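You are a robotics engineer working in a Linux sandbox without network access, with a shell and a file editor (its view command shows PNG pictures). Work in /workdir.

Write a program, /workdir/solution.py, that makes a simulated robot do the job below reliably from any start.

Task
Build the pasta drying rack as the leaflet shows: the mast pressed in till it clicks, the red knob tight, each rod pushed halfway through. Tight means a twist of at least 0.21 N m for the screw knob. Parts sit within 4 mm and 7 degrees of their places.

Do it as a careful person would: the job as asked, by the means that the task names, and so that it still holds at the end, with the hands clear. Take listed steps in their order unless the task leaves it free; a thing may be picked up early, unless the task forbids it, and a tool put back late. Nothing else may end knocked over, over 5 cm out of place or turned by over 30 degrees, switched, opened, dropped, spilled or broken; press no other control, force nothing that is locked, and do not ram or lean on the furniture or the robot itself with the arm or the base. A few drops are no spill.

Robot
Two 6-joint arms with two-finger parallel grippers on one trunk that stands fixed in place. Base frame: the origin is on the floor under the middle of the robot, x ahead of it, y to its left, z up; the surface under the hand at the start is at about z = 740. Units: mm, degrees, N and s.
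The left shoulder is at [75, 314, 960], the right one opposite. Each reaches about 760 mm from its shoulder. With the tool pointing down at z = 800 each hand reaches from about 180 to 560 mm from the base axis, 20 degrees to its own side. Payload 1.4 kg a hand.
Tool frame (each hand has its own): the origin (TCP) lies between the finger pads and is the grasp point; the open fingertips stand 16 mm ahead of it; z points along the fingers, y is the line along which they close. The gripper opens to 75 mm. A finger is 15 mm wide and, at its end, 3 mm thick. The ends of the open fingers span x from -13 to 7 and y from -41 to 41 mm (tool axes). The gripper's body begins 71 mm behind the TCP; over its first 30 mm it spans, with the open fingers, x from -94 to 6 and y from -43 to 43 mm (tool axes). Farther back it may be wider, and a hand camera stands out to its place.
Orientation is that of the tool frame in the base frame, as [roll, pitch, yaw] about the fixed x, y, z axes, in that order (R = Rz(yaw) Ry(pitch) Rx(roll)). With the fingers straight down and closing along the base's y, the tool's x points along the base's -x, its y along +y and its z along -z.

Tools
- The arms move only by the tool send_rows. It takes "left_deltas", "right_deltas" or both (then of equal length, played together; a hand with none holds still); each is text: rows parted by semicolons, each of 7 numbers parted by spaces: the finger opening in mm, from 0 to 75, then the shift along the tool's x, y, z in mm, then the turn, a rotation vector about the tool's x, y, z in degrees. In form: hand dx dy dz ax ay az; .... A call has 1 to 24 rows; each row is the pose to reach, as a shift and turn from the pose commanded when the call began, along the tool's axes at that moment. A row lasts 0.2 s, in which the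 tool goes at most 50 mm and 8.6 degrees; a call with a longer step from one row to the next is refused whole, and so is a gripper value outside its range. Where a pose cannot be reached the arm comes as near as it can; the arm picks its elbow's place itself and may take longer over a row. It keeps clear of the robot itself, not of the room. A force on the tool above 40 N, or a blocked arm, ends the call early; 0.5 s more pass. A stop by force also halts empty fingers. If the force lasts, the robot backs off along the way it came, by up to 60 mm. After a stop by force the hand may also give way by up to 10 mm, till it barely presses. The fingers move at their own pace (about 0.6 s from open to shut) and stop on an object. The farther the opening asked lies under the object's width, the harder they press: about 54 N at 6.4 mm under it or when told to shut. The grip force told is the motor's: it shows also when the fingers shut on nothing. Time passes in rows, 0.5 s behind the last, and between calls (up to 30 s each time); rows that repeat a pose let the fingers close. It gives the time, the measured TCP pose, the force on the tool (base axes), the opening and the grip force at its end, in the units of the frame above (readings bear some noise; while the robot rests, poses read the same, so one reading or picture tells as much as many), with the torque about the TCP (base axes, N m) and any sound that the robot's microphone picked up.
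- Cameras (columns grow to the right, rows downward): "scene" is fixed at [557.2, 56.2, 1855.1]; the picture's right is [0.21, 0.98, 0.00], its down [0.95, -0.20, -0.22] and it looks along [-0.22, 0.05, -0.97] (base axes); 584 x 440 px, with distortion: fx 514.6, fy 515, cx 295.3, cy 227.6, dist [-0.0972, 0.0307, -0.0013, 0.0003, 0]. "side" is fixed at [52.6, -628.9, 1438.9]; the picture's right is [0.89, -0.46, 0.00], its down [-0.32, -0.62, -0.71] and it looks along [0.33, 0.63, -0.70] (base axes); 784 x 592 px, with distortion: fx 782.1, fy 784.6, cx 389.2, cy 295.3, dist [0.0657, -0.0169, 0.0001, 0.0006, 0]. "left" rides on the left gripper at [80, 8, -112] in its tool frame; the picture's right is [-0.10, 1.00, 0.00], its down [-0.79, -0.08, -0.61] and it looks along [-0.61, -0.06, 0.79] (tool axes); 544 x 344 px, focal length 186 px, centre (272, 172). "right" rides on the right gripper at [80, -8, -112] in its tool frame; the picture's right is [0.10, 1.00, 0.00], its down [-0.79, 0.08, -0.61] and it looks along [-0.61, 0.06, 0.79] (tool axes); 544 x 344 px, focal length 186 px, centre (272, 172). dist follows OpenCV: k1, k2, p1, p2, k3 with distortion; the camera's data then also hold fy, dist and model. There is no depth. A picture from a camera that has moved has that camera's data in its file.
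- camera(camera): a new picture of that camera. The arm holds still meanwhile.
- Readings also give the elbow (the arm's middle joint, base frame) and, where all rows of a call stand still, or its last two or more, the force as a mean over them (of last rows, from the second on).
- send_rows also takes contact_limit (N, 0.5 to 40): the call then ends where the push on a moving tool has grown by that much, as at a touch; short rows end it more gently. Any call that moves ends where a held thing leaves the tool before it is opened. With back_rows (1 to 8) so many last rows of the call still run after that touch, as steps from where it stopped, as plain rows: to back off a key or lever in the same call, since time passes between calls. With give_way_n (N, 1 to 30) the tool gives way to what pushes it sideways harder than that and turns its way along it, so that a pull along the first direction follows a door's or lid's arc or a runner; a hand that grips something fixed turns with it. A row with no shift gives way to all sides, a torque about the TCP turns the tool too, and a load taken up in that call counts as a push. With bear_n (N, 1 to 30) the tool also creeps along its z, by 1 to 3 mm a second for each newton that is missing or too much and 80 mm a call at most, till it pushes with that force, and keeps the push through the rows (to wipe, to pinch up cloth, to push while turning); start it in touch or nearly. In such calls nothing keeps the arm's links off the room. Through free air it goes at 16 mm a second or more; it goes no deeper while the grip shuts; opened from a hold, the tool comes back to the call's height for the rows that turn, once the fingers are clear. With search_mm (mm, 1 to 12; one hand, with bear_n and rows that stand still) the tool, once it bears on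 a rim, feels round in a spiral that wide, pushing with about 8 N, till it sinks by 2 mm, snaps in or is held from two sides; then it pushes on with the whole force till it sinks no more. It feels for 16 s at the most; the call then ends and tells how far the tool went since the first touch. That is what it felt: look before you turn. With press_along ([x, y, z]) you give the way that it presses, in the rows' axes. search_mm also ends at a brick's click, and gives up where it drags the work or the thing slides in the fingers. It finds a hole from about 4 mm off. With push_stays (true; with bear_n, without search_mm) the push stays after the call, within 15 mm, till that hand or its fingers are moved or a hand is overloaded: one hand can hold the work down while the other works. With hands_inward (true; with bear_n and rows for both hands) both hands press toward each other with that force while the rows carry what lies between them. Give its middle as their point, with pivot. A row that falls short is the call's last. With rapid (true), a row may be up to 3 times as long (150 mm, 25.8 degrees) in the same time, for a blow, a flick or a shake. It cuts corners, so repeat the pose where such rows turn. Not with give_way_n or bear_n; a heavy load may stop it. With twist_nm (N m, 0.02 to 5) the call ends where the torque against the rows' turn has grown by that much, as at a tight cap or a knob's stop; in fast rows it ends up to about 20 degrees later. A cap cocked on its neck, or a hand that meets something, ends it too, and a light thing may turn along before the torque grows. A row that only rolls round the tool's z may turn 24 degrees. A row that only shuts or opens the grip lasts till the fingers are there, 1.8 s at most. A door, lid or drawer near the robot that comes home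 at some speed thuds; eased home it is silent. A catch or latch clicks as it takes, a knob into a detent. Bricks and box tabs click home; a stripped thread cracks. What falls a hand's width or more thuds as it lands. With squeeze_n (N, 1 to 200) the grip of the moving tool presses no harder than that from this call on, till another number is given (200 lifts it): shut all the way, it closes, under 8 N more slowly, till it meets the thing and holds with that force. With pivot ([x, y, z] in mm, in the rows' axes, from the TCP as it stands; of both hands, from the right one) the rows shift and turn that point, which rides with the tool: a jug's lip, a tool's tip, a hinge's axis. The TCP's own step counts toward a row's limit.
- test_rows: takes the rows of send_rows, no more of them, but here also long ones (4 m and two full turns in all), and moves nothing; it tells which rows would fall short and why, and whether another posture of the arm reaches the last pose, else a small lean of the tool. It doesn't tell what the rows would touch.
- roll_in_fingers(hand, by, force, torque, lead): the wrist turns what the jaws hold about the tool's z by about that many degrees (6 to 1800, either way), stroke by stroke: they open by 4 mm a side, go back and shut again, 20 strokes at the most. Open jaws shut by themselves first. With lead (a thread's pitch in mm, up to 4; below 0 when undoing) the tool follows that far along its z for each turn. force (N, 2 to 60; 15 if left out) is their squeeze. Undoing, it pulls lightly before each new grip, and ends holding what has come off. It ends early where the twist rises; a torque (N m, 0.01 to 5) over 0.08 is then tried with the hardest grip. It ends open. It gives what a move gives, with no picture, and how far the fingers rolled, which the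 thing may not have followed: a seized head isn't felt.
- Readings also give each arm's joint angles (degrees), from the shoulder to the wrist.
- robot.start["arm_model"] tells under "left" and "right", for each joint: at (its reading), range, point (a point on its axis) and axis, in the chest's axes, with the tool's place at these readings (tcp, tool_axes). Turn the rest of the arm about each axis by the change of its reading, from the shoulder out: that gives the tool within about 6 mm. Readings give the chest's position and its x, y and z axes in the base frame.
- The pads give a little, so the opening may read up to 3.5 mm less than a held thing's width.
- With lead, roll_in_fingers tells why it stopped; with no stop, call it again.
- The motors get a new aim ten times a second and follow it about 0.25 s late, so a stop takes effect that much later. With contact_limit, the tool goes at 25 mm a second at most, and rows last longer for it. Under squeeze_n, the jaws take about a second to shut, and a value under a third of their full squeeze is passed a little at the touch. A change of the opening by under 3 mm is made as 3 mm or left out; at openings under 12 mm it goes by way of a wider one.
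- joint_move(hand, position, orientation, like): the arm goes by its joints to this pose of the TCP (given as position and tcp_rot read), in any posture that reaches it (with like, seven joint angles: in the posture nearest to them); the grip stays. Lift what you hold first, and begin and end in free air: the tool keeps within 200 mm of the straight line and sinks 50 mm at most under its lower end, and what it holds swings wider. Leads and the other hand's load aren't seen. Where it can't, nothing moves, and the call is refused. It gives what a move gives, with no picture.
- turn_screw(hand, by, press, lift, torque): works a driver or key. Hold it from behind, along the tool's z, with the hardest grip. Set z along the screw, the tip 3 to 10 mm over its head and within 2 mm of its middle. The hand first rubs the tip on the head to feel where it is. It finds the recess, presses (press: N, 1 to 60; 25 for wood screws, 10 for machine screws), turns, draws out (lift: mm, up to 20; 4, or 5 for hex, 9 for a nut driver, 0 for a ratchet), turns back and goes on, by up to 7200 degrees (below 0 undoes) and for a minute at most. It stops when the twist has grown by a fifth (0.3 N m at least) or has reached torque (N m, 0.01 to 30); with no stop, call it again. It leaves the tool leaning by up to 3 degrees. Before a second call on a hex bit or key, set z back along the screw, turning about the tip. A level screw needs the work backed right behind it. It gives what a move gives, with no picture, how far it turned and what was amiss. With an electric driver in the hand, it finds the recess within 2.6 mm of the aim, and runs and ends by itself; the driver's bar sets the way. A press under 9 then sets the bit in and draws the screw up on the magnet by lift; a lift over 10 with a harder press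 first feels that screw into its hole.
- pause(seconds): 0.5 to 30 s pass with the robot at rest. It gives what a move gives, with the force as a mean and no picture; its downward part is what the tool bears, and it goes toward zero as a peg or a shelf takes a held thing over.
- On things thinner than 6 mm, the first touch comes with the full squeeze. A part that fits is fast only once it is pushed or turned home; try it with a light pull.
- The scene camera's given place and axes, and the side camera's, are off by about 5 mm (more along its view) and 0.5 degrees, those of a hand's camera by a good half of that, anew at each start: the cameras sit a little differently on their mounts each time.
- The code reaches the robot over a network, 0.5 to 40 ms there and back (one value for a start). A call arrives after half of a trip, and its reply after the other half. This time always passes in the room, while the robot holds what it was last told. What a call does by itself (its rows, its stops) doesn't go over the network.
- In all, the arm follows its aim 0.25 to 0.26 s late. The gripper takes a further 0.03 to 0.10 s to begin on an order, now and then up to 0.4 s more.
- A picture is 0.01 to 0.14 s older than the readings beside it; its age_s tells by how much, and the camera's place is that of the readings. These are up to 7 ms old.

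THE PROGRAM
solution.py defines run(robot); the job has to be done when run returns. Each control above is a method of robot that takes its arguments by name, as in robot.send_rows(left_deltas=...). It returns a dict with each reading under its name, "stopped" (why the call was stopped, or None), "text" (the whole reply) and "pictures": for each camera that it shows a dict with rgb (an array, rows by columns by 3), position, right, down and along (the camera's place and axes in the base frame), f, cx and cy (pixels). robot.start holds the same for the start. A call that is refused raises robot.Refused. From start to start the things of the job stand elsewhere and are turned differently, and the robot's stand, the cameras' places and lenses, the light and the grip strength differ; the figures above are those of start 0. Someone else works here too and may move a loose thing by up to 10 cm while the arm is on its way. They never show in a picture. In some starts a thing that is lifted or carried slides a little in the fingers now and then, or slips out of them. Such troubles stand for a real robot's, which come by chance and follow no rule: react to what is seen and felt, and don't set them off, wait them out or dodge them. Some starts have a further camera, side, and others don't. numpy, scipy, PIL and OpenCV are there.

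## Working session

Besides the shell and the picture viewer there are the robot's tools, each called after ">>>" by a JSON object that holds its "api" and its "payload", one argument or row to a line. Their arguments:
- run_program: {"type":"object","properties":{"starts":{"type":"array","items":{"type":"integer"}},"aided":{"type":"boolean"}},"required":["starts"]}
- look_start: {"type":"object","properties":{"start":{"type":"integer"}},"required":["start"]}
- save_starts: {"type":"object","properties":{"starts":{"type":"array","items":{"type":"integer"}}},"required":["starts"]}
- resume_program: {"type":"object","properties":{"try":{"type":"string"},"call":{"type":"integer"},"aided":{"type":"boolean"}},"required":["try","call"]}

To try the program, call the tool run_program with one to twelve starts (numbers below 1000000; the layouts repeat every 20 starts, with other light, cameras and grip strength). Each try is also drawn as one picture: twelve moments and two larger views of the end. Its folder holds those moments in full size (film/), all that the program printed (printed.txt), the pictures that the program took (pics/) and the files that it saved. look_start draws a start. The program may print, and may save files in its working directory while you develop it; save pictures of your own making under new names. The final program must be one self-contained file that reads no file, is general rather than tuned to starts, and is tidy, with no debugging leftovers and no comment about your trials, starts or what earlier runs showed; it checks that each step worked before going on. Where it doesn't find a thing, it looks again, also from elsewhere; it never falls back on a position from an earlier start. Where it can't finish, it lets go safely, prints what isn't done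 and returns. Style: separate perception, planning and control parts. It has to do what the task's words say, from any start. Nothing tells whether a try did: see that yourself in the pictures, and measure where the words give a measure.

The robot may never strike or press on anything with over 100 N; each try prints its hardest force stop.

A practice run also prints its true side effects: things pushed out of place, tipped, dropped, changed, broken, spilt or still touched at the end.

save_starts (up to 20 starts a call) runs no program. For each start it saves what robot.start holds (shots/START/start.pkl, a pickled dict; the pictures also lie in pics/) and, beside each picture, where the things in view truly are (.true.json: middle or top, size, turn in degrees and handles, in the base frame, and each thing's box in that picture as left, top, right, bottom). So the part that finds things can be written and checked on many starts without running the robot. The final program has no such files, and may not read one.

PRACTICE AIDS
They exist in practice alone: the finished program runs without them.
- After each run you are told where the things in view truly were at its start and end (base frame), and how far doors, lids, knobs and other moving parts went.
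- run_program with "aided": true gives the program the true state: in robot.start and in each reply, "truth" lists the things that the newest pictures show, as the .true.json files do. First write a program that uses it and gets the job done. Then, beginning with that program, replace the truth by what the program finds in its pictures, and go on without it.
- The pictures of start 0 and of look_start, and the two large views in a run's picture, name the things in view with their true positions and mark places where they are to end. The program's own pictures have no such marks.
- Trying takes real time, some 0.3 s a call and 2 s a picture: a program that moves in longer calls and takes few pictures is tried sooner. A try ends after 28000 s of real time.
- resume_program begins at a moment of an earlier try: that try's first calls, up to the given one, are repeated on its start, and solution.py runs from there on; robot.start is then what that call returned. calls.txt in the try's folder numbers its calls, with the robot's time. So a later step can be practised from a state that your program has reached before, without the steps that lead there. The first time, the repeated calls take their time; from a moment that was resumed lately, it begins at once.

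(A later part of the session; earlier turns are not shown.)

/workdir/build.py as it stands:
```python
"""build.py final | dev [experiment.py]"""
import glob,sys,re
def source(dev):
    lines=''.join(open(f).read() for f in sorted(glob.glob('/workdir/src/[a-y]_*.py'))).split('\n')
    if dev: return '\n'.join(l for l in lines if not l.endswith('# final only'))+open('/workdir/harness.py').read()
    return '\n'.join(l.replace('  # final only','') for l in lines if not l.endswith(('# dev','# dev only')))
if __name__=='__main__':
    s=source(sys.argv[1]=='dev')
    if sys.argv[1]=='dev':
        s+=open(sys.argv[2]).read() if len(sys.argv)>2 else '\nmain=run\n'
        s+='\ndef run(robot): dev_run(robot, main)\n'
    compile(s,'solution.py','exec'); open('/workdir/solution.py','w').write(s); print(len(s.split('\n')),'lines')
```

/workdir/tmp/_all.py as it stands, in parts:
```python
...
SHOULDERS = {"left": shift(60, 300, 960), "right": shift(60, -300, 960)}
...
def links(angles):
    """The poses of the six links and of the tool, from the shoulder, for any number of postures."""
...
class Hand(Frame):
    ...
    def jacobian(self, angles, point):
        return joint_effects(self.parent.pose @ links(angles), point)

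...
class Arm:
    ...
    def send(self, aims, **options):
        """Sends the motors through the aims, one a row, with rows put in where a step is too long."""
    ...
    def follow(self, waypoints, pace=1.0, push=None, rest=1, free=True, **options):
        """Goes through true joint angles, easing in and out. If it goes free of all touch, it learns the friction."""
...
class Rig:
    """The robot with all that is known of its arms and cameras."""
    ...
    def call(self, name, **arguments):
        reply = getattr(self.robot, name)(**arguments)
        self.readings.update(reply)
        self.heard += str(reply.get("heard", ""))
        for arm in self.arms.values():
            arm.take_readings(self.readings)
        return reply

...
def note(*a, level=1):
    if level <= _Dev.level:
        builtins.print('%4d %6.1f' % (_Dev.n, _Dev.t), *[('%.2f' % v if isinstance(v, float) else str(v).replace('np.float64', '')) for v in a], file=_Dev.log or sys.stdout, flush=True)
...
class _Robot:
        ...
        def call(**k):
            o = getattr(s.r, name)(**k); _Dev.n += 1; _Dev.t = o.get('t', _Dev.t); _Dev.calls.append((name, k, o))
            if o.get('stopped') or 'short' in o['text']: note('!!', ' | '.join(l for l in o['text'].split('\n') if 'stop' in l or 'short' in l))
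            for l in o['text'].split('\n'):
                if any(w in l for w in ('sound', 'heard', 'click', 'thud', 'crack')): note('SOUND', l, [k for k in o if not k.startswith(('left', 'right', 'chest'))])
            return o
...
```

```bash
cd /workdir; cat src/d_*.py
```

```text
# =====================================================================================
# Perception: pictures, edges and the fitting of poses to them
# =====================================================================================

MAT_TINT = np.array([-0.185, 0.185])
OUTLINE_BIAS = 0.15


def ramp(value, low, high):
    return np.clip((value - low) / (high - low), 0, 1)


def tints(rgb):
    """Log ratios red/green and green/blue, and log brightness."""
    logs = np.log(cv2.GaussianBlur(rgb, (0, 0), 0.7) + 4)
    return logs[..., 0] - logs[..., 1], logs[..., 1] - logs[..., 2], logs.mean(-1)


def colour_cast(rgb):
    """A camera's colour cast, taken from the green table top."""
    red, yellow, light = tints(np.asarray(rgb, np.float32))
    green = (yellow - red > 0.26) & (red < -0.06) & (yellow < 0.4) & (light > 3.8)
    return np.median([red[green], yellow[green]], axis=1) - MAT_TINT if green.sum() > 2000 else np.zeros(2)


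def given_pose(data):
    axes = Rotation.from_matrix(np.column_stack([data["right"], data["down"], data["along"]])).as_matrix()
    return frame(data["position"], *axes.T)


class Picture:
    """A picture with its lens. Its pose has x to the right, y down and z along the view."""

    def __init__(self, camera, data, cast=(0.0, 0.0)):
        self.camera, self.pose = camera, camera.pose
        self.focal = np.array([data["f"], data.get("fy", data["f"])], float)
        self.centre = np.array([data["cx"], data["cy"]], float) - 0.5
        self.dist = np.asarray(data.get("dist", np.zeros(5)), float)
        self.rgb = np.asarray(data["rgb"], np.float32)
        self.size = np.array(self.rgb.shape[1::-1])
        red, yellow, self.light = tints(self.rgb)
        self.red, self.yellow = red - np.float32(cast[0]), yellow - np.float32(cast[1])
        self.screens = []
        self._maps = {}

    def frozen(self):
        """The picture with a camera that no fit moves."""
        picture = copy.copy(self)
        picture.camera, picture.screens = Frame(self.pose), [body.at(body.pose) for body in self.screens]
        return picture

    def blank(self):
        """The picture's lens alone, to tell what the camera would see."""
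        picture = copy.copy(self)
        picture.rgb = picture.red = picture.yellow = picture.light = picture._maps = None
        return picture

    def bare(self):
        picture = copy.copy(self)
        picture.screens = []
        return picture

    def likeness(self, material, blur=0.0):
        """Per pixel, from 0 to 1: how much it looks like the material."""
        if (material, blur) not in self._maps:
            red, yellow, light = self.red, self.yellow, self.light
            if blur:
                like = cv2.GaussianBlur(self.likeness(material), (0, 0), blur)
            elif material == WOOD:
                like = (ramp(red, -0.03, 0.05) * ramp(red + yellow, 0.2, 0.33) * ramp(red - 0.25 * yellow, 0.2, 0.13)
                        * ramp(light, 2.9, 3.4))
            elif material == BROWN:
                like = (ramp(red, 0.04, 0.18) * ramp(red - 0.25 * yellow + 0.12 * (4.2 - light), 0.06, 0.15)
                        * ramp(red - yellow, 0.42, 0.25) * ramp(light, 5.0, 4.7))
                fringe = cv2.dilate(cv2.blur(like, (2, 2)), np.ones((5, 5))) * ramp(red, -0.06, 0.04) * ramp(light, 5.0, 4.7)
                like = np.maximum(like, fringe)
            elif material == RED:
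                like = ramp(red - 0.6 * yellow, 0.15, 0.4)
            elif material == MARBLE:
                like = ramp(yellow - red, 0.27, 0.15) * ramp(red + yellow, 0.33, 0.2) * ramp(light, 4.1, 4.6)
            elif material == BLACK:
                like = ramp(np.hypot(red, yellow), 0.2, 0.1) * ramp(light, 4.75, 4.4)
            elif material == MAT:
                like = ramp(red, -0.04, -0.11) * ramp(yellow - red, 0.12, 0.24)
            else:
                like = np.full(red.shape, 0.5)
            self._maps[material, blur] = like.astype(np.float32)
        return self._maps[material, blur]

    def pixels(self, local):
        xy = local[..., :2] / np.maximum(local[..., 2:], 1e-3)
        if self.dist.any():
            k1, k2, p1, p2, k3 = self.dist
            x, y = np.clip(xy[..., 0], -3, 3), np.clip(xy[..., 1], -3, 3)
            r2 = x * x + y * y
            s = np.minimum(r2, 1.2)
            gain = 1 + s * (k1 + s * (k2 + s * k3))
            xy = np.stack([x * gain + 2 * p1 * x * y + p2 * (r2 + 2 * x * x),
                           y * gain + p1 * (r2 + 2 * y * y) + 2 * p2 * x * y], -1)
        return np.clip(xy * self.focal + self.centre, -3e3, 3e3)

    def project(self, points):
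        """Pixels of points, and whether they lie in the picture."""
        local = (points - self.pose[:3, 3]) @ self.pose[:3, :3]
        pixels = self.pixels(local)
        return pixels, (local[..., 2] > 15) & ((pixels > 3) & (pixels < self.size - 4)).all(-1)

    def slopes(self, points):
        """Pixels of points, and their change for a millimetre along each base axis."""
        pixels = self.project(points[:, None] + np.vstack([np.zeros(3), np.eye(3) * 0.01]))[0]
        return pixels[:, 0], (pixels[:, 1:] - pixels[:, :1]) * 100

    def rays(self, pixels):
        lens = np.array([[self.focal[0], 0, self.centre[0]], [0, self.focal[1], self.centre[1]], [0, 0, 1]])
        xy = cv2.undistortPoints(np.asarray(pixels, float).reshape(-1, 1, 2), lens, self.dist).reshape(-1, 2)
        return np.column_stack([xy, np.ones(len(xy))]) @ self.pose[:3, :3].T

    def on_plane(self, pixels, height):
        rays = self.rays(pixels)
        return self.pose[:3, 3] + rays * ((height - self.pose[2, 3]) / np.minimum(rays[:, 2:], -1e-3))


def lookup(image, pixels):
    pixels = np.ascontiguousarray(pixels, np.float32)
    return cv2.remap(image, pixels, None, cv2.INTER_LINEAR, borderMode=cv2.BORDER_REPLICATE)


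def hidden(eye, points, bodies, grow=-0.6):
    """Which points some body hides from the eye."""
    covered = np.zeros(len(points), bool)
    if not len(points):
        return covered
    ways = points - eye
    lengths = (ways * ways).sum(1)
    for body in bodies:
        pose = body.pose
        for solid in body.shape.solids:
            to_middle = place(pose, solid.middle) - eye
            along = ways @ to_middle
            share = np.clip(along / lengths, 0, 1)
            miss = share * (share * lengths - 2 * along) + to_middle @ to_middle
            near = np.flatnonzero((miss < (solid.radius + abs(grow)) ** 2) & ~covered)
            if len(near):
                back = inverse(pose)
                covered[near] = solid.entry(place(back, eye), place(back, points[near]), grow) < 1
    return covered


class Edges:
    """The edge samples of some bodies that a picture should show, and the edges that it does show near them."""

    def __init__(self, picture, bodies, others=()):
        self.picture, self.bodies = picture, list(bodies)
        columns = [np.concatenate(c) for c in zip(*(self._facing(k, body) for k, body in enumerate(self.bodies)))]
        eye = picture.pose[:3, 3]
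        keep = ~hidden(eye, columns[0], self.bodies + [b for b in others if b not in self.bodies])
        keep[keep] = ~hidden(eye, columns[0][keep], picture.screens, 1.5)
        points, self.local, along, out, self.outline, self.inner, self.material, self.owner = (c[keep] for c in columns)
        self.pixels, slopes = picture.slopes(points)
        tangent = unit(np.einsum("nk,nkd->nd", along, slopes))
        self.normal = tangent[:, ::-1] * (1, -1)
        self.normal *= np.sign(np.einsum("nk,nkd,nd->n", out, slopes, self.normal))[:, None]

    def _facing(self, number, body):
        shape, pose = body.shape, body.pose
        to_eye = unit(place(inverse(pose), self.picture.pose[:3, 3]) - shape.point)
        front_a, front_b = (to_eye * shape.face_a).sum(1), (to_eye * shape.face_b).sum(1)
        lesser, greater = np.minimum(front_a, front_b), np.maximum(front_a, front_b)
        corner, limb = unit(shape.face_a + shape.face_b), shape.side != 0
        out = unit(cross(shape.along, to_eye))
        out *= np.where(limb, shape.side, np.sign((out * corner).sum(1) + 1e-9))[:, None]
        crease = ~limb & ~shape.inner & (lesser > 0.15)
        outline = limb | (~shape.inner & (lesser < 0.02) & (greater > 0.02))
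        local = shape.point + np.where(crease[:, None], corner, out) * shape.radius[:, None]
        points = place(pose, local)
        use = (crease | outline | (shape.inner & (front_a > 0.3))) & (np.abs((to_eye * shape.along).sum(1)) < 0.97)
        use &= self.picture.project(points)[1]
        return (points[use], local[use], shape.along[use] @ pose[:3, :3].T, out[use] @ pose[:3, :3].T, outline[use],
                shape.inner[use], shape.materials[use], np.full(use.sum(), number))

    def __len__(self):
        return len(self.owner)

    def points(self):
        poses = np.array([body.pose for body in self.bodies])[self.owner]
        return np.einsum("nij,nj->ni", poses[:, :3, :3], self.local) + poses[:, :3, 3]

    def likeness(self, pixels, blur=0.0, chosen=slice(None)):
        """How much the picture looks like each sample's material at pixels[sample, :]."""
        like, materials = np.zeros(pixels.shape[:2], np.float32), self.material[chosen]
        for material in np.unique(materials):
            like[materials == material] = lookup(self.picture.likeness(material, blur), pixels[materials == material])
        return like

    def search(self, reach):
        """Notes the three likeliest edges within reach of each sample: their offsets and their merits."""
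        if not len(self):
            self.merit = self.found = np.zeros((0, 3))
            return
        steps = np.arange(-reach - 2.5, reach + 2.6, 0.5)
        line = self.pixels[:, None] + steps[:, None] * self.normal[:, None]
        aside = (self.normal[:, ::-1] * (0.8, -0.8))[:, None]
        colour = sum(lookup(self.picture.rgb, line + k * aside) for k in (-1, 0, 1)) / 3
        change = colour[:, 2:] + np.roll(colour, -1, 1)[:, 2:] * 0.5 - colour[:, :-2] - np.roll(colour, 1, 1)[:, :-2] * 0.5
        grey = change.mean(-1, keepdims=True)
        strength = np.sqrt(grey[..., 0] ** 2 + 1.5 * ((change - grey) ** 2).sum(-1))
        like = self.likeness(line)
        before, here, after = strength[:, 3:-5], strength[:, 4:-4], strength[:, 5:-3]
        inside, outside = np.maximum(like[:, 2:-8], like[:, :-10]), np.minimum(like[:, 8:-2], like[:, 10:])
        fitting = np.where(self.outline[:, None], (0.08 + inside) * (1.08 - 0.75 * outside),
                           np.where(self.inner[:, None], 0.4 * inside, 0.5 * np.minimum(inside, outside)))
        fitting[self.material == STEEL] = 0.5
        contrast = here / (0.12 * colour.mean(-1)[:, 5:-5] + 6)
        merit = np.where((here >= before) & (here > after), fitting * contrast ** 2 / (1 + contrast ** 2), 0)
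        offset = steps[5:-5] + 0.25 * (after - before) / np.maximum(2 * here - before - after, 1e-3)
        best = np.argsort(-merit, axis=1)[:, :3]
        self.merit = np.take_along_axis(merit, best, 1)
        self.found = np.where(self.merit > 0, np.take_along_axis(offset, best, 1), 0)

    def misses(self, spread):
        """Per sample: its distance in pixels from its edge, the trust in that, and the distance's slope."""
        points = self.points()
        pixels, slopes = self.picture.slopes(points)
        gaps = (((pixels - self.pixels) * self.normal).sum(1) - OUTLINE_BIAS * self.outline)[:, None] - self.found
        odds = self.merit * np.exp(-0.5 * (gaps / spread) ** 2)
        total = odds.sum(1) + 1e-9
        trust = total / (total + 0.12) * (odds * self.merit).sum(1) / total
        return (odds * gaps).sum(1) / total, trust, np.einsum("nkd,nd->nk", slopes, self.normal), points

    def size(self, body):
        """How many pixels the body's samples span."""
        return np.ptp(self.pixels[self.owner == self.bodies.index(body)], axis=0).max()

    def support(self, body=None):
        """The share of the outline samples that lie on a fitting edge, and how many such samples there are."""
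        if not len(self) or body not in self.bodies + [None]:
            return 0.0, 0
        mine = self.outline & (self.material != STEEL)
        if body is not None:
            mine &= self.owner == self.bodies.index(body)
        return (self.misses(0.7)[1][mine] > 0.1).sum() / max(mine.sum(), 1), int(mine.sum())


def evidence(found, body):
    """How well the edges that were found bear out the body's pose: about the number of samples for it less those against."""
    total = 0.0
    for edges in found:
        if len(edges) and body in edges.bodies:
            mine = (edges.owner == edges.bodies.index(body)) & (edges.material != STEEL)
            hits = np.minimum(edges.misses(0.6)[1] / np.where(edges.outline, 0.25, 0.12), 1)
            total += np.where(edges.outline, hits - 0.5, 0.7 * hits - 0.2)[mine].sum()
    return total


class Estimator:
    """One joint Gaussian over the arms' errors, the cameras' places and the parts' poses."""

    EDGE_SIGMA = 0.6
    SHARED_SIGMA = np.array([0.12, 0.12, 0.2])

    def __init__(self):
        self.frames, self.covariance = [], np.zeros((0, 0))

    def add(self, frame, sigma):
        start, sigma = len(self.covariance), np.ravel(sigma)
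        frame.slot = slice(start, start + len(sigma))
        self.frames.append(frame)
        self.covariance = np.pad(self.covariance, (0, len(sigma)))
        self.covariance[frame.slot, frame.slot] = np.diag(sigma ** 2)
        return frame

    def loosen(self, frame, sigma, axes=None):
        """Adds doubt: along and about the frame's own axes, or those of the pose that is given as axes."""
        change = np.eye(6) if axes is None else np.linalg.solve(adjoint(frame.pose), adjoint(axes))
        self.covariance[frame.slot, frame.slot] += (change * np.square(sigma)) @ change.T

    def restart(self, frame, pose, sigma, parent=None, axes=None):
        """Forgets what was known of the frame and puts it at the pose."""
        if frame.slot is None:
            self.add(frame, np.zeros(6))
        frame.parent, frame.offset = parent, pose if parent is None else inverse(parent.pose) @ pose
        self.covariance[frame.slot], self.covariance[:, frame.slot] = 0, 0
        self.loosen(frame, sigma, axes)

    def fade(self, hand, travel):
        """The passing part of an arm's error is the less known, the farther its joints have gone."""
        kept, passing = np.exp(-travel / 15), slice(hand.slot.stop - 6, hand.slot.stop)
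        self.covariance[passing] *= kept
        self.covariance[:, passing] *= kept
        self.covariance[passing, passing] += np.diag(hand.ERROR_SIGMA[-1] ** 2 * (1 - kept ** 2))
        hand.errors = hand.errors * np.array([1, 1, 1, kept])[:, None]

    def twists(self, frame, other=None):
        count = len(self.covariance)
        return frame.twists(count) - (0 if other is None else other.twists(count))

    def doubt(self, frame, other=None, axes=None):
        """The covariance of the frame's pose as seen from the other."""
        rows = np.linalg.solve(adjoint(frame.pose if axes is None else axes), self.twists(frame, other))
        return rows @ self.covariance @ rows.T

    def vagueness(self, picture, body):
        """How many pixels off the body may show; 0 if it is out of the picture."""
        corners = place(body.pose, body.shape.corners)
        corners = corners[picture.project(corners)[1]]
        if not len(corners):
            return 0.0
        slopes = picture.slopes(corners.mean(0)[None])[1][0]
        return np.sqrt(np.trace(slopes.T @ self.doubt(body, picture.camera, shift(*corners.mean(0)))[:3, :3] @ slopes))

    def hand_over(self, frame, parent):
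        """From now on the frame rides on another parent."""
        change, pose = np.eye(len(self.covariance)), frame.pose
        change[frame.slot] = np.linalg.solve(adjoint(pose), self.twists(frame, parent))
        self.covariance = change @ self.covariance @ change.T
        frame.parent, frame.offset = parent, pose if parent is None else inverse(parent.pose) @ pose

    def assume(self, frame, pose, sigma, other=None, axes=None):
        """Takes in that the frame is at the pose, which rides on the other frame."""
        axes = pose if axes is None else axes
        rows = np.linalg.solve(adjoint(axes), self.twists(frame, other))
        miss = difference(inverse(axes) @ pose @ inverse(frame.pose) @ axes, np.eye(4))
        gain = np.linalg.solve(rows @ self.covariance @ rows.T + np.diag(np.square(sigma)), rows @ self.covariance).T
        self.correct(gain @ miss)
        self.covariance = self.covariance - gain @ rows @ self.covariance

    def correct(self, step):
        for frame in self.frames:
            frame.correct(step[frame.slot])

    def remember(self):
        return [dict(vars(frame)) for frame in self.frames], self.covariance.copy()

    def recall(self, memory):
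        for frame, state in zip(self.frames, memory[0]):
            vars(frame).update(state)
        self.covariance = memory[1].copy()

    def scatter(self, picture, bodies, others=(), blurs=(4.0, 2.5, 1.5), draws=400, caution=0.002):
        """A wide, coarse search by the colours on both sides of the outlines. Gives the step that it took."""
        rng = np.random.default_rng(0)
        gone = np.zeros(len(self.covariance))
        relative = np.vstack([self.twists(body, picture.camera) for body in bodies])
        values, vectors = np.linalg.eigh(relative @ self.covariance @ relative.T)
        modes = self.covariance @ relative.T @ vectors / np.sqrt(np.maximum(values, 1e-12))
        picture.pose = picture.camera.pose
        at = spread = None
        for blur in blurs:
            edges = Edges(picture, bodies, others)
            chosen = np.flatnonzero(edges.outline & (edges.material != STEEL))
            if len(chosen) < 6:
                break
            chosen = chosen[np.linspace(0, len(chosen) - 1, min(len(chosen), 160)).astype(int)]
            points = edges.points()[chosen]
            twists = (relative @ modes).reshape(len(bodies), 6, -1)[edges.owner[chosen]].transpose(0, 2, 1)
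            ways = (twists[..., :3] + cross(twists[..., 3:], points[:, None])) @ picture.pose[:3, :3]
            local = (points - picture.pose[:3, 3]) @ picture.pose[:3, :3]
            if at is None:
                seen = (ways[..., :2] - ways[..., 2:] * (local[:, :2] / local[:, 2:])[:, None]) / local[:, 2:, None]
                strongest = np.linalg.eigh(np.einsum("nid,njd->ij", seen, seen))[1][:, -6:]
                modes, ways = modes @ strongest, np.einsum("nid,ij->njd", ways, strongest)
                at, spread = np.zeros(6), np.eye(6) * 1.5
            across, best = edges.normal[chosen, None] * (blur + 0.5), np.zeros(6)
            for count in (draws, draws // 3):
                steps = best + rng.standard_normal((count, 6)) @ np.linalg.cholesky(spread).T
                steps[0] = best
                pixels = picture.pixels(local[:, None] + steps @ ways)
                scores = (edges.likeness(pixels - across, blur, chosen) - edges.likeness(pixels + across, blur, chosen)).mean(0)
                order = np.argsort(caution * ((at + steps) ** 2).sum(1) - scores)
                best = steps[order[0]]
                offsets = steps[order[:count // 16]] - best
                spread = 0.75 * offsets.T @ offsets / len(offsets) + 0.12 * spread
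            at, gone = at + best, gone + modes @ best
            self.correct(modes @ best)
            picture.pose = picture.camera.pose
        return gone

    def fit(self, pictures, bodies, others=(), reaches=(5, 3, 2), gone=0.0):
        """Moves cameras and bodies till the bodies' edges lie on those in the pictures. Gives each picture's edges."""
        prior = np.linalg.inv(self.covariance + 1e-8 * np.eye(len(self.covariance)))
        gone = gone + np.zeros(len(prior))
        for reach in reaches:
            self._follow(pictures)
            found = [Edges(picture, bodies, others) for picture in pictures]
            for edges in found:
                edges.search(reach)
            for spread in np.geomspace(0.5 * reach, max(0.2 * reach, 0.6), 3):
                matrix, pull = prior.copy(), -prior @ gone
                for edges in found:
                    self._weigh(edges, spread, matrix, pull)
                step = np.linalg.solve(matrix, pull)
                self.correct(step)
                self._follow(pictures)
                gone += step
        covariance = np.linalg.inv(matrix)
        self.covariance = (covariance + covariance.T) / 2
        return found

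    def foreseen(self, picture, bodies, others):
        """Lessens the doubt as far as the picture would, if it showed the bodies where they are thought to be."""
        picture.pose = picture.camera.pose
        matrix = np.linalg.inv(self.covariance + 1e-8 * np.eye(len(self.covariance)))
        edges = Edges(picture, bodies, others)
        edges.found, edges.merit = np.zeros((len(edges), 1)), np.where(edges.outline, 0.5, 0.15)[:, None]
        self._weigh(edges, self.EDGE_SIGMA, matrix, np.zeros(len(matrix)))
        self.covariance = np.linalg.inv(matrix)

    @staticmethod
    def _follow(pictures):
        for picture in pictures:
            picture.pose = picture.camera.pose

    def _weigh(self, edges, spread, matrix, pull):
        """Adds what the edges tell. Those of one body may share a small shift and swelling in the picture."""
        if not len(edges):
            return
        gaps, trust, slopes, points = edges.misses(spread)
        rows = np.column_stack([slopes, cross(points, slopes), edges.normal, edges.outline, gaps])
        weights, camera = trust / max(self.EDGE_SIGMA, spread) ** 2, self.twists(edges.picture.camera)
        for number in np.unique(edges.owner):
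            mine = edges.owner == number
            sums = (rows[mine].T * weights[mine]) @ rows[mine]
            sums -= sums[:, 6:9] @ np.linalg.solve(sums[6:9, 6:9] + np.diag(self.SHARED_SIGMA ** -2), sums[6:9])
            twists = self.twists(edges.bodies[number]) - camera
            matrix += twists.T @ sums[:6, :6] @ twists
            pull -= twists.T @ sums[:6, 9]
```

```bash
cd /workdir; cat src/e_*.py; cat dev.py; cat tmp/f20.py; cat tmp/fake.py
```

```text
# =====================================================================================
# Perception: finding parts that lie on the table
# =====================================================================================

CELL = 3.0
WHOLE_TABLE = (90.0, -850.0), (1080.0, 850.0)
LYING_SIGMA = np.array([6, 6, 0.15, 0.1, 0.1, 8])


@functools.cache
def probes(lie):
    """Points round a lying part's footprint, just inside and just outside it, in sectors: (sector, point, xy)."""
    half = int(lie.size[:2].max() / 2) + 12
    footprint = np.zeros((2 * half + 1, 2 * half + 1), np.uint8)
    for solid in SHAPES[lie.kind].solids:
        corners = np.round(place(lie.pose, solid.corners)[:, :2] + half).astype(np.int32)
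        cv2.fillConvexPoly(footprint, cv2.convexHull(corners), 1)
    rings = []
    for image, gap in ((footprint, 3.5), (1 - footprint, 5.0)):
        ring = np.argwhere(np.abs(cv2.distanceTransform(image, cv2.DIST_L2, 5) - gap - 0.5) <= 0.5)[:, ::-1] - half
        length, width = lie.size[:2] / 2
        at_end = np.abs(ring[:, 0]) - length > np.abs(ring[:, 1]) - width - 1
        quarter = 2 + (ring[:, 0] > 0) + 2 * (ring[:, 1] > 0)
        sector = np.where(at_end, ring[:, 0] > 0, quarter)
        if lie.kind == "mast":
            sector = np.where(np.abs(ring[:, 0]) > length - 32, ring[:, 0] > 0, quarter)
        members = [ring[sector == k] for k in range(6)]
        members = [m[np.argsort(np.arctan2(*(m - m.mean(0) * 0.5).T))] for m in members]
        rings.append(np.array([m[((np.arange(6) + 0.5) * len(m) / 6).astype(int)] for m in members]))
    return rings


class TopView:
    """A picture laid flat at several heights over a part of the table, less what known things hide."""

    def __init__(self, picture, known, window=WHOLE_TABLE):
        self.picture, self.known, self.origin = picture, list(known), np.array(window[0])
        self.grid = np.stack(np.meshgrid(*(np.arange(low, high, CELL) for low, high in zip(*window)), indexing="ij"), -1)
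        coarse = np.stack(np.meshgrid(*(np.arange(1.0, size, 3) for size in picture.size)), -1)
        eye, spots = picture.pose[:3, 3], picture.on_plane(coarse, TABLE_Z)
        spots = eye + unit(spots - eye) * np.minimum(np.linalg.norm(spots - eye, axis=1), 2500)[:, None]
        small = [body for body in known if body.kind != "leaflet"]
        masks = hidden(eye, spots, picture.screens + [b for b in known if b.kind == "leaflet"], 3), hidden(eye, spots, small, 1)
        self.screened, self.taken = (cv2.resize(mask.reshape(coarse.shape[:2]).astype(np.float32), tuple(picture.size))
                                     for mask in masks)
        self._pixels = {}

    def flat(self, image, height):
        if height not in self._pixels:
            pixels, inside = self.picture.project(np.dstack([self.grid, np.full(self.grid.shape[:2], height)]))
            self._pixels[height] = np.where(inside[..., None], pixels, -9).astype(np.float32)
        return cv2.remap(image, self._pixels[height], None, cv2.INTER_LINEAR)

    def mat(self):
        return self.flat(self.picture.likeness(MAT) * (1 - self.screened), TABLE_Z)

    def table_span(self):
        """The least and the greatest x and y of the largest stretch of table top; None if there is none."""
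        mat = cv2.morphologyEx((self.mat() > 0.6).astype(np.uint8), cv2.MORPH_OPEN, np.ones((7, 7)))
        labels = cv2.connectedComponents(cv2.dilate(mat | (self.flat(self.screened, TABLE_Z) > 0.5), np.ones((9, 9))))[1]
        if not mat.any():
            return None
        cells = np.argwhere(mat & (labels == np.bincount(labels[mat > 0]).argmax()))
        return self.origin + CELL * np.percentile(cells, (0.05, 99.95), axis=0)

    def leaflet(self, table):
        """The leaflet, by its white sheet with the table top before it and beside it; None if it doesn't show."""
        mat, paper = (self.picture.likeness(material) * (1 - self.screened) for material in (MAT, MARBLE))
        pad, across = 100, np.linspace(-200, 200, 21)
        floor, sheet = np.pad(self.flat(mat - paper, TABLE_Z), pad), np.pad(self.flat(paper - mat, TABLE_Z + 10), pad)
        cells = np.argwhere((np.roll(floor, 3, 0) > 0.4) & (np.roll(sheet, -4, 0) > 0.3))
        cells = cells[self.origin[0] + CELL * (cells[:, 0] - pad) < table[1, 0] - 90]
        best = 0.9, None
        for yaw in np.arange(-30, 31, 1.5) if len(cells) else ():
            def mean(image, ahead, aside):
                spots = np.stack(np.broadcast_arrays(ahead, aside), -1) @ rot_z(yaw)[:2, :2].T
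                return image[tuple((cells[:, None] + np.round(spots / CELL).astype(int)).transpose(2, 0, 1))].mean(1)
            score = mean(floor, -7, across) + mean(sheet, 13, across) + 0.3 * mean(floor, 8, np.array([-240, -224, 224, 240]))
            if score.max() > best[0]:
                best = score.max(), shift(*self.origin + CELL * (cells[score.argmax()] - pad), TABLE_Z) @ rot_z(yaw)
        return None if best[1] is None else Body("leaflet", best[1] @ rot_y(30))

    def candidates(self, lie, count):
        """The places and turns at which the lie fits the colours best: (score, x, y, yaw)."""
        like = self.picture.likeness(SHAPES[lie.kind].material) * (1 - self.screened) * (1 - self.taken)
        low, middle, high = (self.flat(like, height) for height in lie.heights)
        unseen = 1 - self.flat(1 - self.screened, lie.heights[1])
        inside = cv2.GaussianBlur(middle, (0, 0), 0.4) + 0.3 * unseen
        outside = np.minimum(low, high) + 0.15 * unseen
        likely = cv2.dilate(middle, np.ones((7, 7) if lie.size[1] > 20 and lie.size[2] > 10 else (3, 3))) > 0.5
        likely &= cv2.blur(self.mat(), (int(lie.size[1] / CELL) + 25,) * 2) > 0.08
        cells = np.argwhere(likely)
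        if not len(cells):
            return []
        pad = int(lie.size[:2].max() / CELL)
        inside, outside = np.pad(inside, pad), np.pad(outside, pad)
        strides = np.array([inside.shape[1], 1])
        index, inside, outside = (cells + pad) @ strides, inside.ravel(), outside.ravel()
        best, best_yaw = np.zeros(len(cells)), np.zeros(len(cells))
        for yaw in np.arange(0, max(lie.period, 1), min(15, 540 / lie.size[0])):
            within, without = (np.round(ring @ rot_z(yaw)[:2, :2].T / CELL).astype(int) @ strides for ring in probes(lie))
            hopeful = np.flatnonzero(inside[index[:, None] + within[:, 3]].mean(1) > 0.45)
            at = index[hopeful, None, None]
            sectors = inside[at + within].mean(2) - outside[at + without].mean(2)
            score = 0.65 * sectors.mean(1) + 0.35 * sectors.min(1)
            better = score > best[hopeful]
            best[hopeful[better]], best_yaw[hopeful[better]] = score[better], yaw
        found, places = [], self.origin + cells * CELL
        while len(found) < count and best.max() > 0.52:
            k = best.argmax()
            found.append((best[k], *places[k], best_yaw[k]))
            off = np.abs((places - places[k]) @ rot_z(best_yaw[k])[:2, :2])
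            best[(off < lie.size[:2] / 2 + 8).all(1)] = 0
        return found

    def check(self, lie, pose):
        """Fits one candidate to the edges. Gives it, and how well its edges were found."""
        estimator, body = Estimator(), Body(lie.kind, pose)
        estimator.restart(body, pose, LYING_SIGMA, axes=shift(*body.middle))
        picture = self.picture.frozen()
        reach = int(np.clip(5 * picture.focal[0] / np.linalg.norm(body.middle - picture.pose[:3, 3]), 3, 8))
        edges = estimator.fit([picture], [body], self.known, (reach, 2))[0]
        share, count = edges.support()
        whole = Edges(picture.bare(), [body]).outline.sum()
        holes = edges.misses(0.7)[1][edges.inner] > 0.06
        share *= min(1, count / max(0.6 * whole, 8))
        return body.at(body.pose), share, holes.mean() if len(holes) > 3 else 0.8, self._filling(body)

    def _filling(self, body):
        """How well the body's colour fills its outline and how far the table top shows round it."""
        picture, eye = self.picture, self.picture.pose[:3, 3]
        corners = picture.project(place(body.pose, body.shape.corners))[0]
        low, high = np.maximum(corners.min(0) - 6, 0), np.minimum(corners.max(0) + 6, picture.size)
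        if (high - low).min() < 3:
            return 0.0
        stride = max(1.0, np.sqrt(np.prod(high - low) / 4000))
        pixels = np.stack(np.meshgrid(*(np.arange(a, b, stride) for a, b in zip(low, high))), -1)
        covered = hidden(eye, eye + 3000 * unit(picture.rays(pixels)), [body], 0).reshape(pixels.shape[:2]).astype(np.uint8)
        near, far = (cv2.dilate(covered, np.ones((n, n))) for n in (3, 7))
        plain = 1 - np.maximum(lookup(self.screened, pixels), lookup(self.taken, pixels))
        alike, mat = (lookup(picture.likeness(material), pixels) for material in (body.shape.material, MAT))
        holed = np.maximum(alike, 0.8 * (1 - mat) * ramp(lookup(picture.light, pixels), 4.2, 3.8))
        shares = [(like * area * plain).sum() / ((area * plain).sum() + 1)
                  for like, area in ((holed, covered), (np.maximum(mat, 0.5 * (1 - alike)), far - near))]
        return shares[0] * shares[1]


def overlap(a, b):
    """Whether two bodies take up the same room."""
    for one, other in ((a, b), (b, a)):
        points = np.vstack([solid.middle + (solid.corners - solid.middle) * share for solid in one.shape.solids
                            for share in np.linspace(0, 0.9, 10)])
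        points = place(inverse(other.pose) @ one.pose, points)
        if min(solid.clearance(points).min() for solid in other.shape.solids) < -3:
            return True
    return False


def find_parts(picture, kinds, known, window=WHOLE_TABLE, any_lie=False):
    """Finds as many as it can of the kinds, which may repeat. Gives (body, lie) for each."""
    kinds, found = list(kinds), []
    while kinds:
        view, offers = TopView(picture, known + [body for body, _ in found], window), []
        for lie in LIES:
            if lie.kind in kinds and (lie.usual or any_lie):
                for score, *spot in view.candidates(lie, kinds.count(lie.kind) + 1):
                    body, share, holes, filling = view.check(lie, lie.at(*spot))
                    note('   offer', lie.kind, lie.usual, body.middle, np.array([score, share, holes, filling]), level=2)  # dev
                    if share > 0.8 and holes > 0.72 and filling > 0.55:
                        offers.append((score + share + filling + 0.3 * holes + 0.05 * lie.usual, body, lie))
        before = len(found)
        for _, body, lie in sorted(offers, key=lambda offer: -offer[0]):
            if body.kind in kinds and not any(overlap(body, other) for other in known + [b for b, _ in found]):
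                kinds.remove(body.kind)
                found.append((body, lie))
        if len(found) == before:
            break
    return found
import glob,pickle,json,sys,os
import numpy as np
np.set_printoptions(precision=2,suppress=True,linewidth=220)
import build
_src=build.source(True); open('/workdir/tmp/_all.py','w').write(_src); G={'__name__':'sol'}; exec(compile(_src,'/workdir/tmp/_all.py','exec'),G)
globals().update({k:v for k,v in G.items() if not k.startswith('__')}); Dev=G['_Dev']
NAMES={'marble foot':'foot','rack mast':'mast','short cross block':'short block','medium cross block':'medium block','long cross block':'long block','square spacer':'spacer','round collar':'collar','screw knob':'knob','drying rod':'rod','rod rest':'rest'}
def truth_bodies(things):
    out=[]
    for t in things:
        k=NAMES.get(t['name'])
        if k not in SHAPES: continue
        P=shift(*t['centre'])@rot_z(t['yaw'])
        if t['tilt']>45: P=P@rot_x(-90)
        out.append(Body(k,P@shift(*-SHAPES[k].middle)))
    return out
def overlay(pic,bodies,scale=3,colour=(0,255,255),img=None,others=()):
    im=img if img is not None else cv2.resize((255*(pic.rgb/255)**0.75).astype(np.uint8)[:,:,::-1],None,fx=scale,fy=scale,interpolation=cv2.INTER_CUBIC)
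    e=Edges(pic,bodies,others)
    for u,o in zip(e.pixels,e.outline):
        cv2.circle(im,tuple(np.round(((u+0.5)*scale-0.5)*16).astype(int)),int(6+3*scale),colour if o else (255,0,255),-1,cv2.LINE_AA,4)
    return im
def grid(ims,n,out='/workdir/tmp/a.png'):
    H=max(i.shape[0] for i in ims); W=max(i.shape[1] for i in ims)
    ims=[cv2.copyMakeBorder(i,0,H-i.shape[0],0,W-i.shape[1],0) for i in ims]
    while len(ims)%n: ims.append(ims[0]*0)
    cv2.imwrite(out,np.vstack([np.hstack(ims[i:i+n]) for i in range(0,len(ims),n)]))
def read_pose(o,h):
    T=shift(*o[h+'_position']); T[:3,:3]=Rotation.from_euler('xyz',o[h+'_tcp_rot'],degrees=True).as_matrix(); return T
def walk(run):
    st,log=pickle.load(open(f'/workdir/runs/{run}/log.pkl','rb')); cur=dict(st); out=[]
    for n,k,o in log:
        cur=dict(cur); cur.update(o); out.append((n,k,cur))
    return st,out
class Replay:
    """Gives back the logged replies from call n+1 on."""
    Refused=Exception
    def __init__(s,run): s.start,s.log=pickle.load(open(f'/workdir/runs/{run}/log.pkl','rb')); s.first=int(open(f'/workdir/runs/{run}/first.txt').read())
    def __getattr__(s,name):
        def call(**k):
            Dev.n+=1; n,kk,o=s.log[Dev.n-s.first]; assert n==name,(n,name); return o
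        return call
def redo(run,n,replay=None):
    f=glob.glob(f'/workdir/runs/{run}/st/%04d_*'%n)[0]; w,name,a,k=load_state(f,replay or Replay(run)); cwd=os.getcwd(); os.chdir('/workdir/tmp')
    try: return w,getattr(w,name)(*a,**k)
    finally: os.chdir(cwd)
from dev import *
Dev.pics=False; Dev.level=0
for s in map(int,sys.argv[1:] or range(20)):
    st=pickle.load(open(f'shots/{s}/start.pkl','rb'))
    class R:
        start=st; Refused=Exception
    j=Job(R()); w=j.fitter; b=w.bench
    p=w.rig.picture('scene',st['pictures']['scene']); b.map_table(p); b.search(p)
    tr=truth_bodies(json.load(open(glob.glob(f'shots/{s}/pics/*scene.true.json')[0]))['things'] if 0 else (lambda d: d['things'] if isinstance(d,dict) else d)(json.load(open(glob.glob(f'shots/{s}/**/*scene*true.json',recursive=True)[0]))))
    hid={t.kind+str(k):round(1-Edges(p,[t]).outline.sum()/max(1,Edges(p.bare(),[t]).outline.sum()),2) for k,t in enumerate(tr) if not any(q.kind==t.kind and np.linalg.norm(q.middle-t.middle)<22 for q in b.parts)}
    print(s,b.missing,hid,b.table.ravel(),b.leaflet and b.leaflet.pose[:2,3],flush=True)
# kinematics-only dry run from a saved state: catches coding errors before a real try
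from dev import *
import time
s=int(sys.argv[1]); st=pickle.load(open(f'shots/{s}/start.pkl','rb'))
class R:
    start=st; Refused=Exception
j=Job(R()); w=j.fitter; Dev.pics=False; b=w.bench
p=w.rig.picture('scene',st['pictures']['scene']); b.map_table(p); b.search(p)
for h in ('left','right'): b.observe(pictures=[w.rig.picture(h,st['pictures'][h])])
print(b.missing)
j.foot=foot=b.loose('foot')[0]; mast=b.loose('mast')[0]; t=time.time()
dest=into_foot(foot); plan=best_plan(b.rooms(),mast,dest); print(plan,time.time()-t)
a=w.rig.arms[plan.side]; a.hand.set_motors(a.hand.motors_for(a.hand.angles_for(mast.pose@plan.grip))); a.hand.opening=28; w.hold(a,mast)
plan=w.delivery(a,dest); joint=Joint(mast,dest,plan); a.hand.set_motors(a.hand.motors_for(a.hand.angles_for(joint.tool(joint.length))))
print(joint.left,joint.miss,joint.depth,joint.stop)
Arm.follow=lambda s,p,*a,**k: print('follow',p[-1]); t=time.time(); w.watch(a,joint); print(time.time()-t)
w.estimator.restart(mast,joint.pose(0),SEATED_SIGMA,foot); a.held=None; j.mast=mast
w.slide=lambda *a: print('slide'); w.take=lambda *a: print('take',a[1]); w.set_down=lambda *a: print('set'); t=time.time(); j.place_rack(); print(time.time()-t)
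for k in range(7):
    t=time.time()
    if b.loose(STACK[k]):
        part=b.loose(STACK[k])[0]; p=best_plan(b.rooms(),part,j.seat(k)); pl=staging(b.rooms(),part,j.seat(k),b.table); d=pl and best_plan(b.rooms(),part,pl)
        print(STACK[k],p and (p.score,p.side),d and (d.score,d.side),time.time()-t)
print(best_drag(b.rooms(),part,b.table))
```

```bash
cd /workdir; cat > tmp/e15.py <<'EOF'
def jump(a,aim):
    pose=SHOULDERS[a.side]@links(aim)[6]; sign=-1 if a.side=='left' else 1
    like=[sign*aim[0],aim[1],0,aim[2],aim[3],90+sign*aim[4],sign*aim[5]]
    a.aim=aim
    return a.rig.call('joint_move',hand=a.side,position=pose[:3,3].tolist(),orientation=Rotation.from_matrix(pose[:3,:3]).as_euler('xyz',degrees=True).tolist(),like=[float(v) for v in like])
def main(robot):
    np.set_printoptions(formatter={'float':lambda v:'%6.2f'%v})
    rig=Rig(robot); a=rig.arms['left']; h=a.hand
    for q0 in (np.array([-5,50,57,8,61,-50.]),np.array([10,50,30,70,10,60.])):
        a.follow([q0]); J=h.jacobian(h.angles,h.pose[:3,3])*np.array([1,1,1,3,3,3])[:,None]; U,S,V=np.linalg.svd(J); v=V[-1]/np.abs(V[-1]).max(); note('sv',S,v)
        base=a.aim.copy()
        for sign in (1,-1,1):
            goal=base+sign*6*v
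            r=jump(a,goal); note(sign,'lag',a.lag)
            for n in (1,1):
                a.send([goal]*n); note('   hold',n,a.lag)
        note(r['text'])
        for k in range(8):
            m=h.motors; jump(a,a.aim-0.8*v); note('   creep',a.lag,h.motors-m)
        for k in range(4):
            m=h.motors; jump(a,a.aim-0.15*v); note('   fine',a.lag,h.motors-m)
        for k in range(4):
            m=h.motors; a.send([a.aim]); note('   rows hold',a.lag,h.motors-m)
        for k in range(5):
            m=h.motors; a.send([a.aim+(0,0,0,0,0,-.4)]); note('   rows j6',a.lag,h.motors-m)
EOF
python3 build.py dev tmp/e15.py
```

```text
2761 lines
```

>>> {"api": "run_program", "payload": {
  "starts": [0]
}}

```text
start 0: the program ran to its end; ended at 54 s after 62 calls; force stops 0; side effects: none; picture: runs/020_start0/film.png
truly, at the start (base frame, mm): marble foot middle [339.0, 57.0, 755.0], turned -92.0 degrees; short cross block middle [257.0, 535.0, 752.0], turned -126.0 degrees; drying rod middle [365.0, -129.0, 757.0], turned -85.0 degrees; drying rod middle [368.0, -164.0, 757.0], turned -85.0 degrees; square spacer middle [593.0, 291.0, 753.0], turned -112.0 degrees; medium cross block middle [478.0, 370.0, 752.0], turned -177.0 degrees; drying rod middle [372.0, -200.0, 757.0], turned -85.0 degrees; drying rod middle [375.0, -236.0, 757.0], turned -85.0 degrees; square spacer middle [336.0, 441.0, 753.0], turned 122.0 degrees; long cross block middle [297.0, 297.0, 752.0], turned -51.0 degrees; drying rod middle [378.0, -272.0, 757.0], turned -85.0 degrees; drying rod middle [382.0, -308.0, 757.0], turned -85.0 degrees; round collar middle [601.0, 411.0, 744.0], turned 123.0 degrees; rack mast middle [364.0, 180.0, 754.0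], turned -83.0 degrees; screw knob middle [505.0, -12.0, 753.0], turned 36.0 degrees; rod rest middle [373.0, -218.0, 749.0], turned -85.0 degrees
truly, at the end (base frame, mm): marble foot middle [339.0, 57.0, 755.0], turned -92.0 degrees; short cross block middle [257.0, 535.0, 752.0], turned -126.0 degrees; drying rod middle [365.0, -129.0, 757.0], turned -85.0 degrees; drying rod middle [368.0, -164.0, 757.0], turned -85.0 degrees; square spacer middle [593.0, 291.0, 753.0], turned -112.0 degrees; medium cross block middle [478.0, 370.0, 752.0], turned -177.0 degrees; drying rod middle [372.0, -200.0, 757.0], turned -85.0 degrees; drying rod middle [375.0, -236.0, 757.0], turned -85.0 degrees; square spacer middle [336.0, 441.0, 753.0], turned 122.0 degrees; long cross block middle [297.0, 297.0, 752.0], turned -51.0 degrees; drying rod middle [378.0, -272.0, 757.0], turned -85.0 degrees; drying rod middle [382.0, -308.0, 757.0], turned -85.0 degrees; round collar middle [601.0, 411.0, 744.0], turned 123.0 degrees; rack mast middle [364.0, 180.0, 754.0], turned -83.0 degrees; screw knob middle [505.0, -12.0, 753.0], turned 36.0 degrees; rod rest middle [373.0, -218.0, 749.0], turned -85.0 degrees
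```

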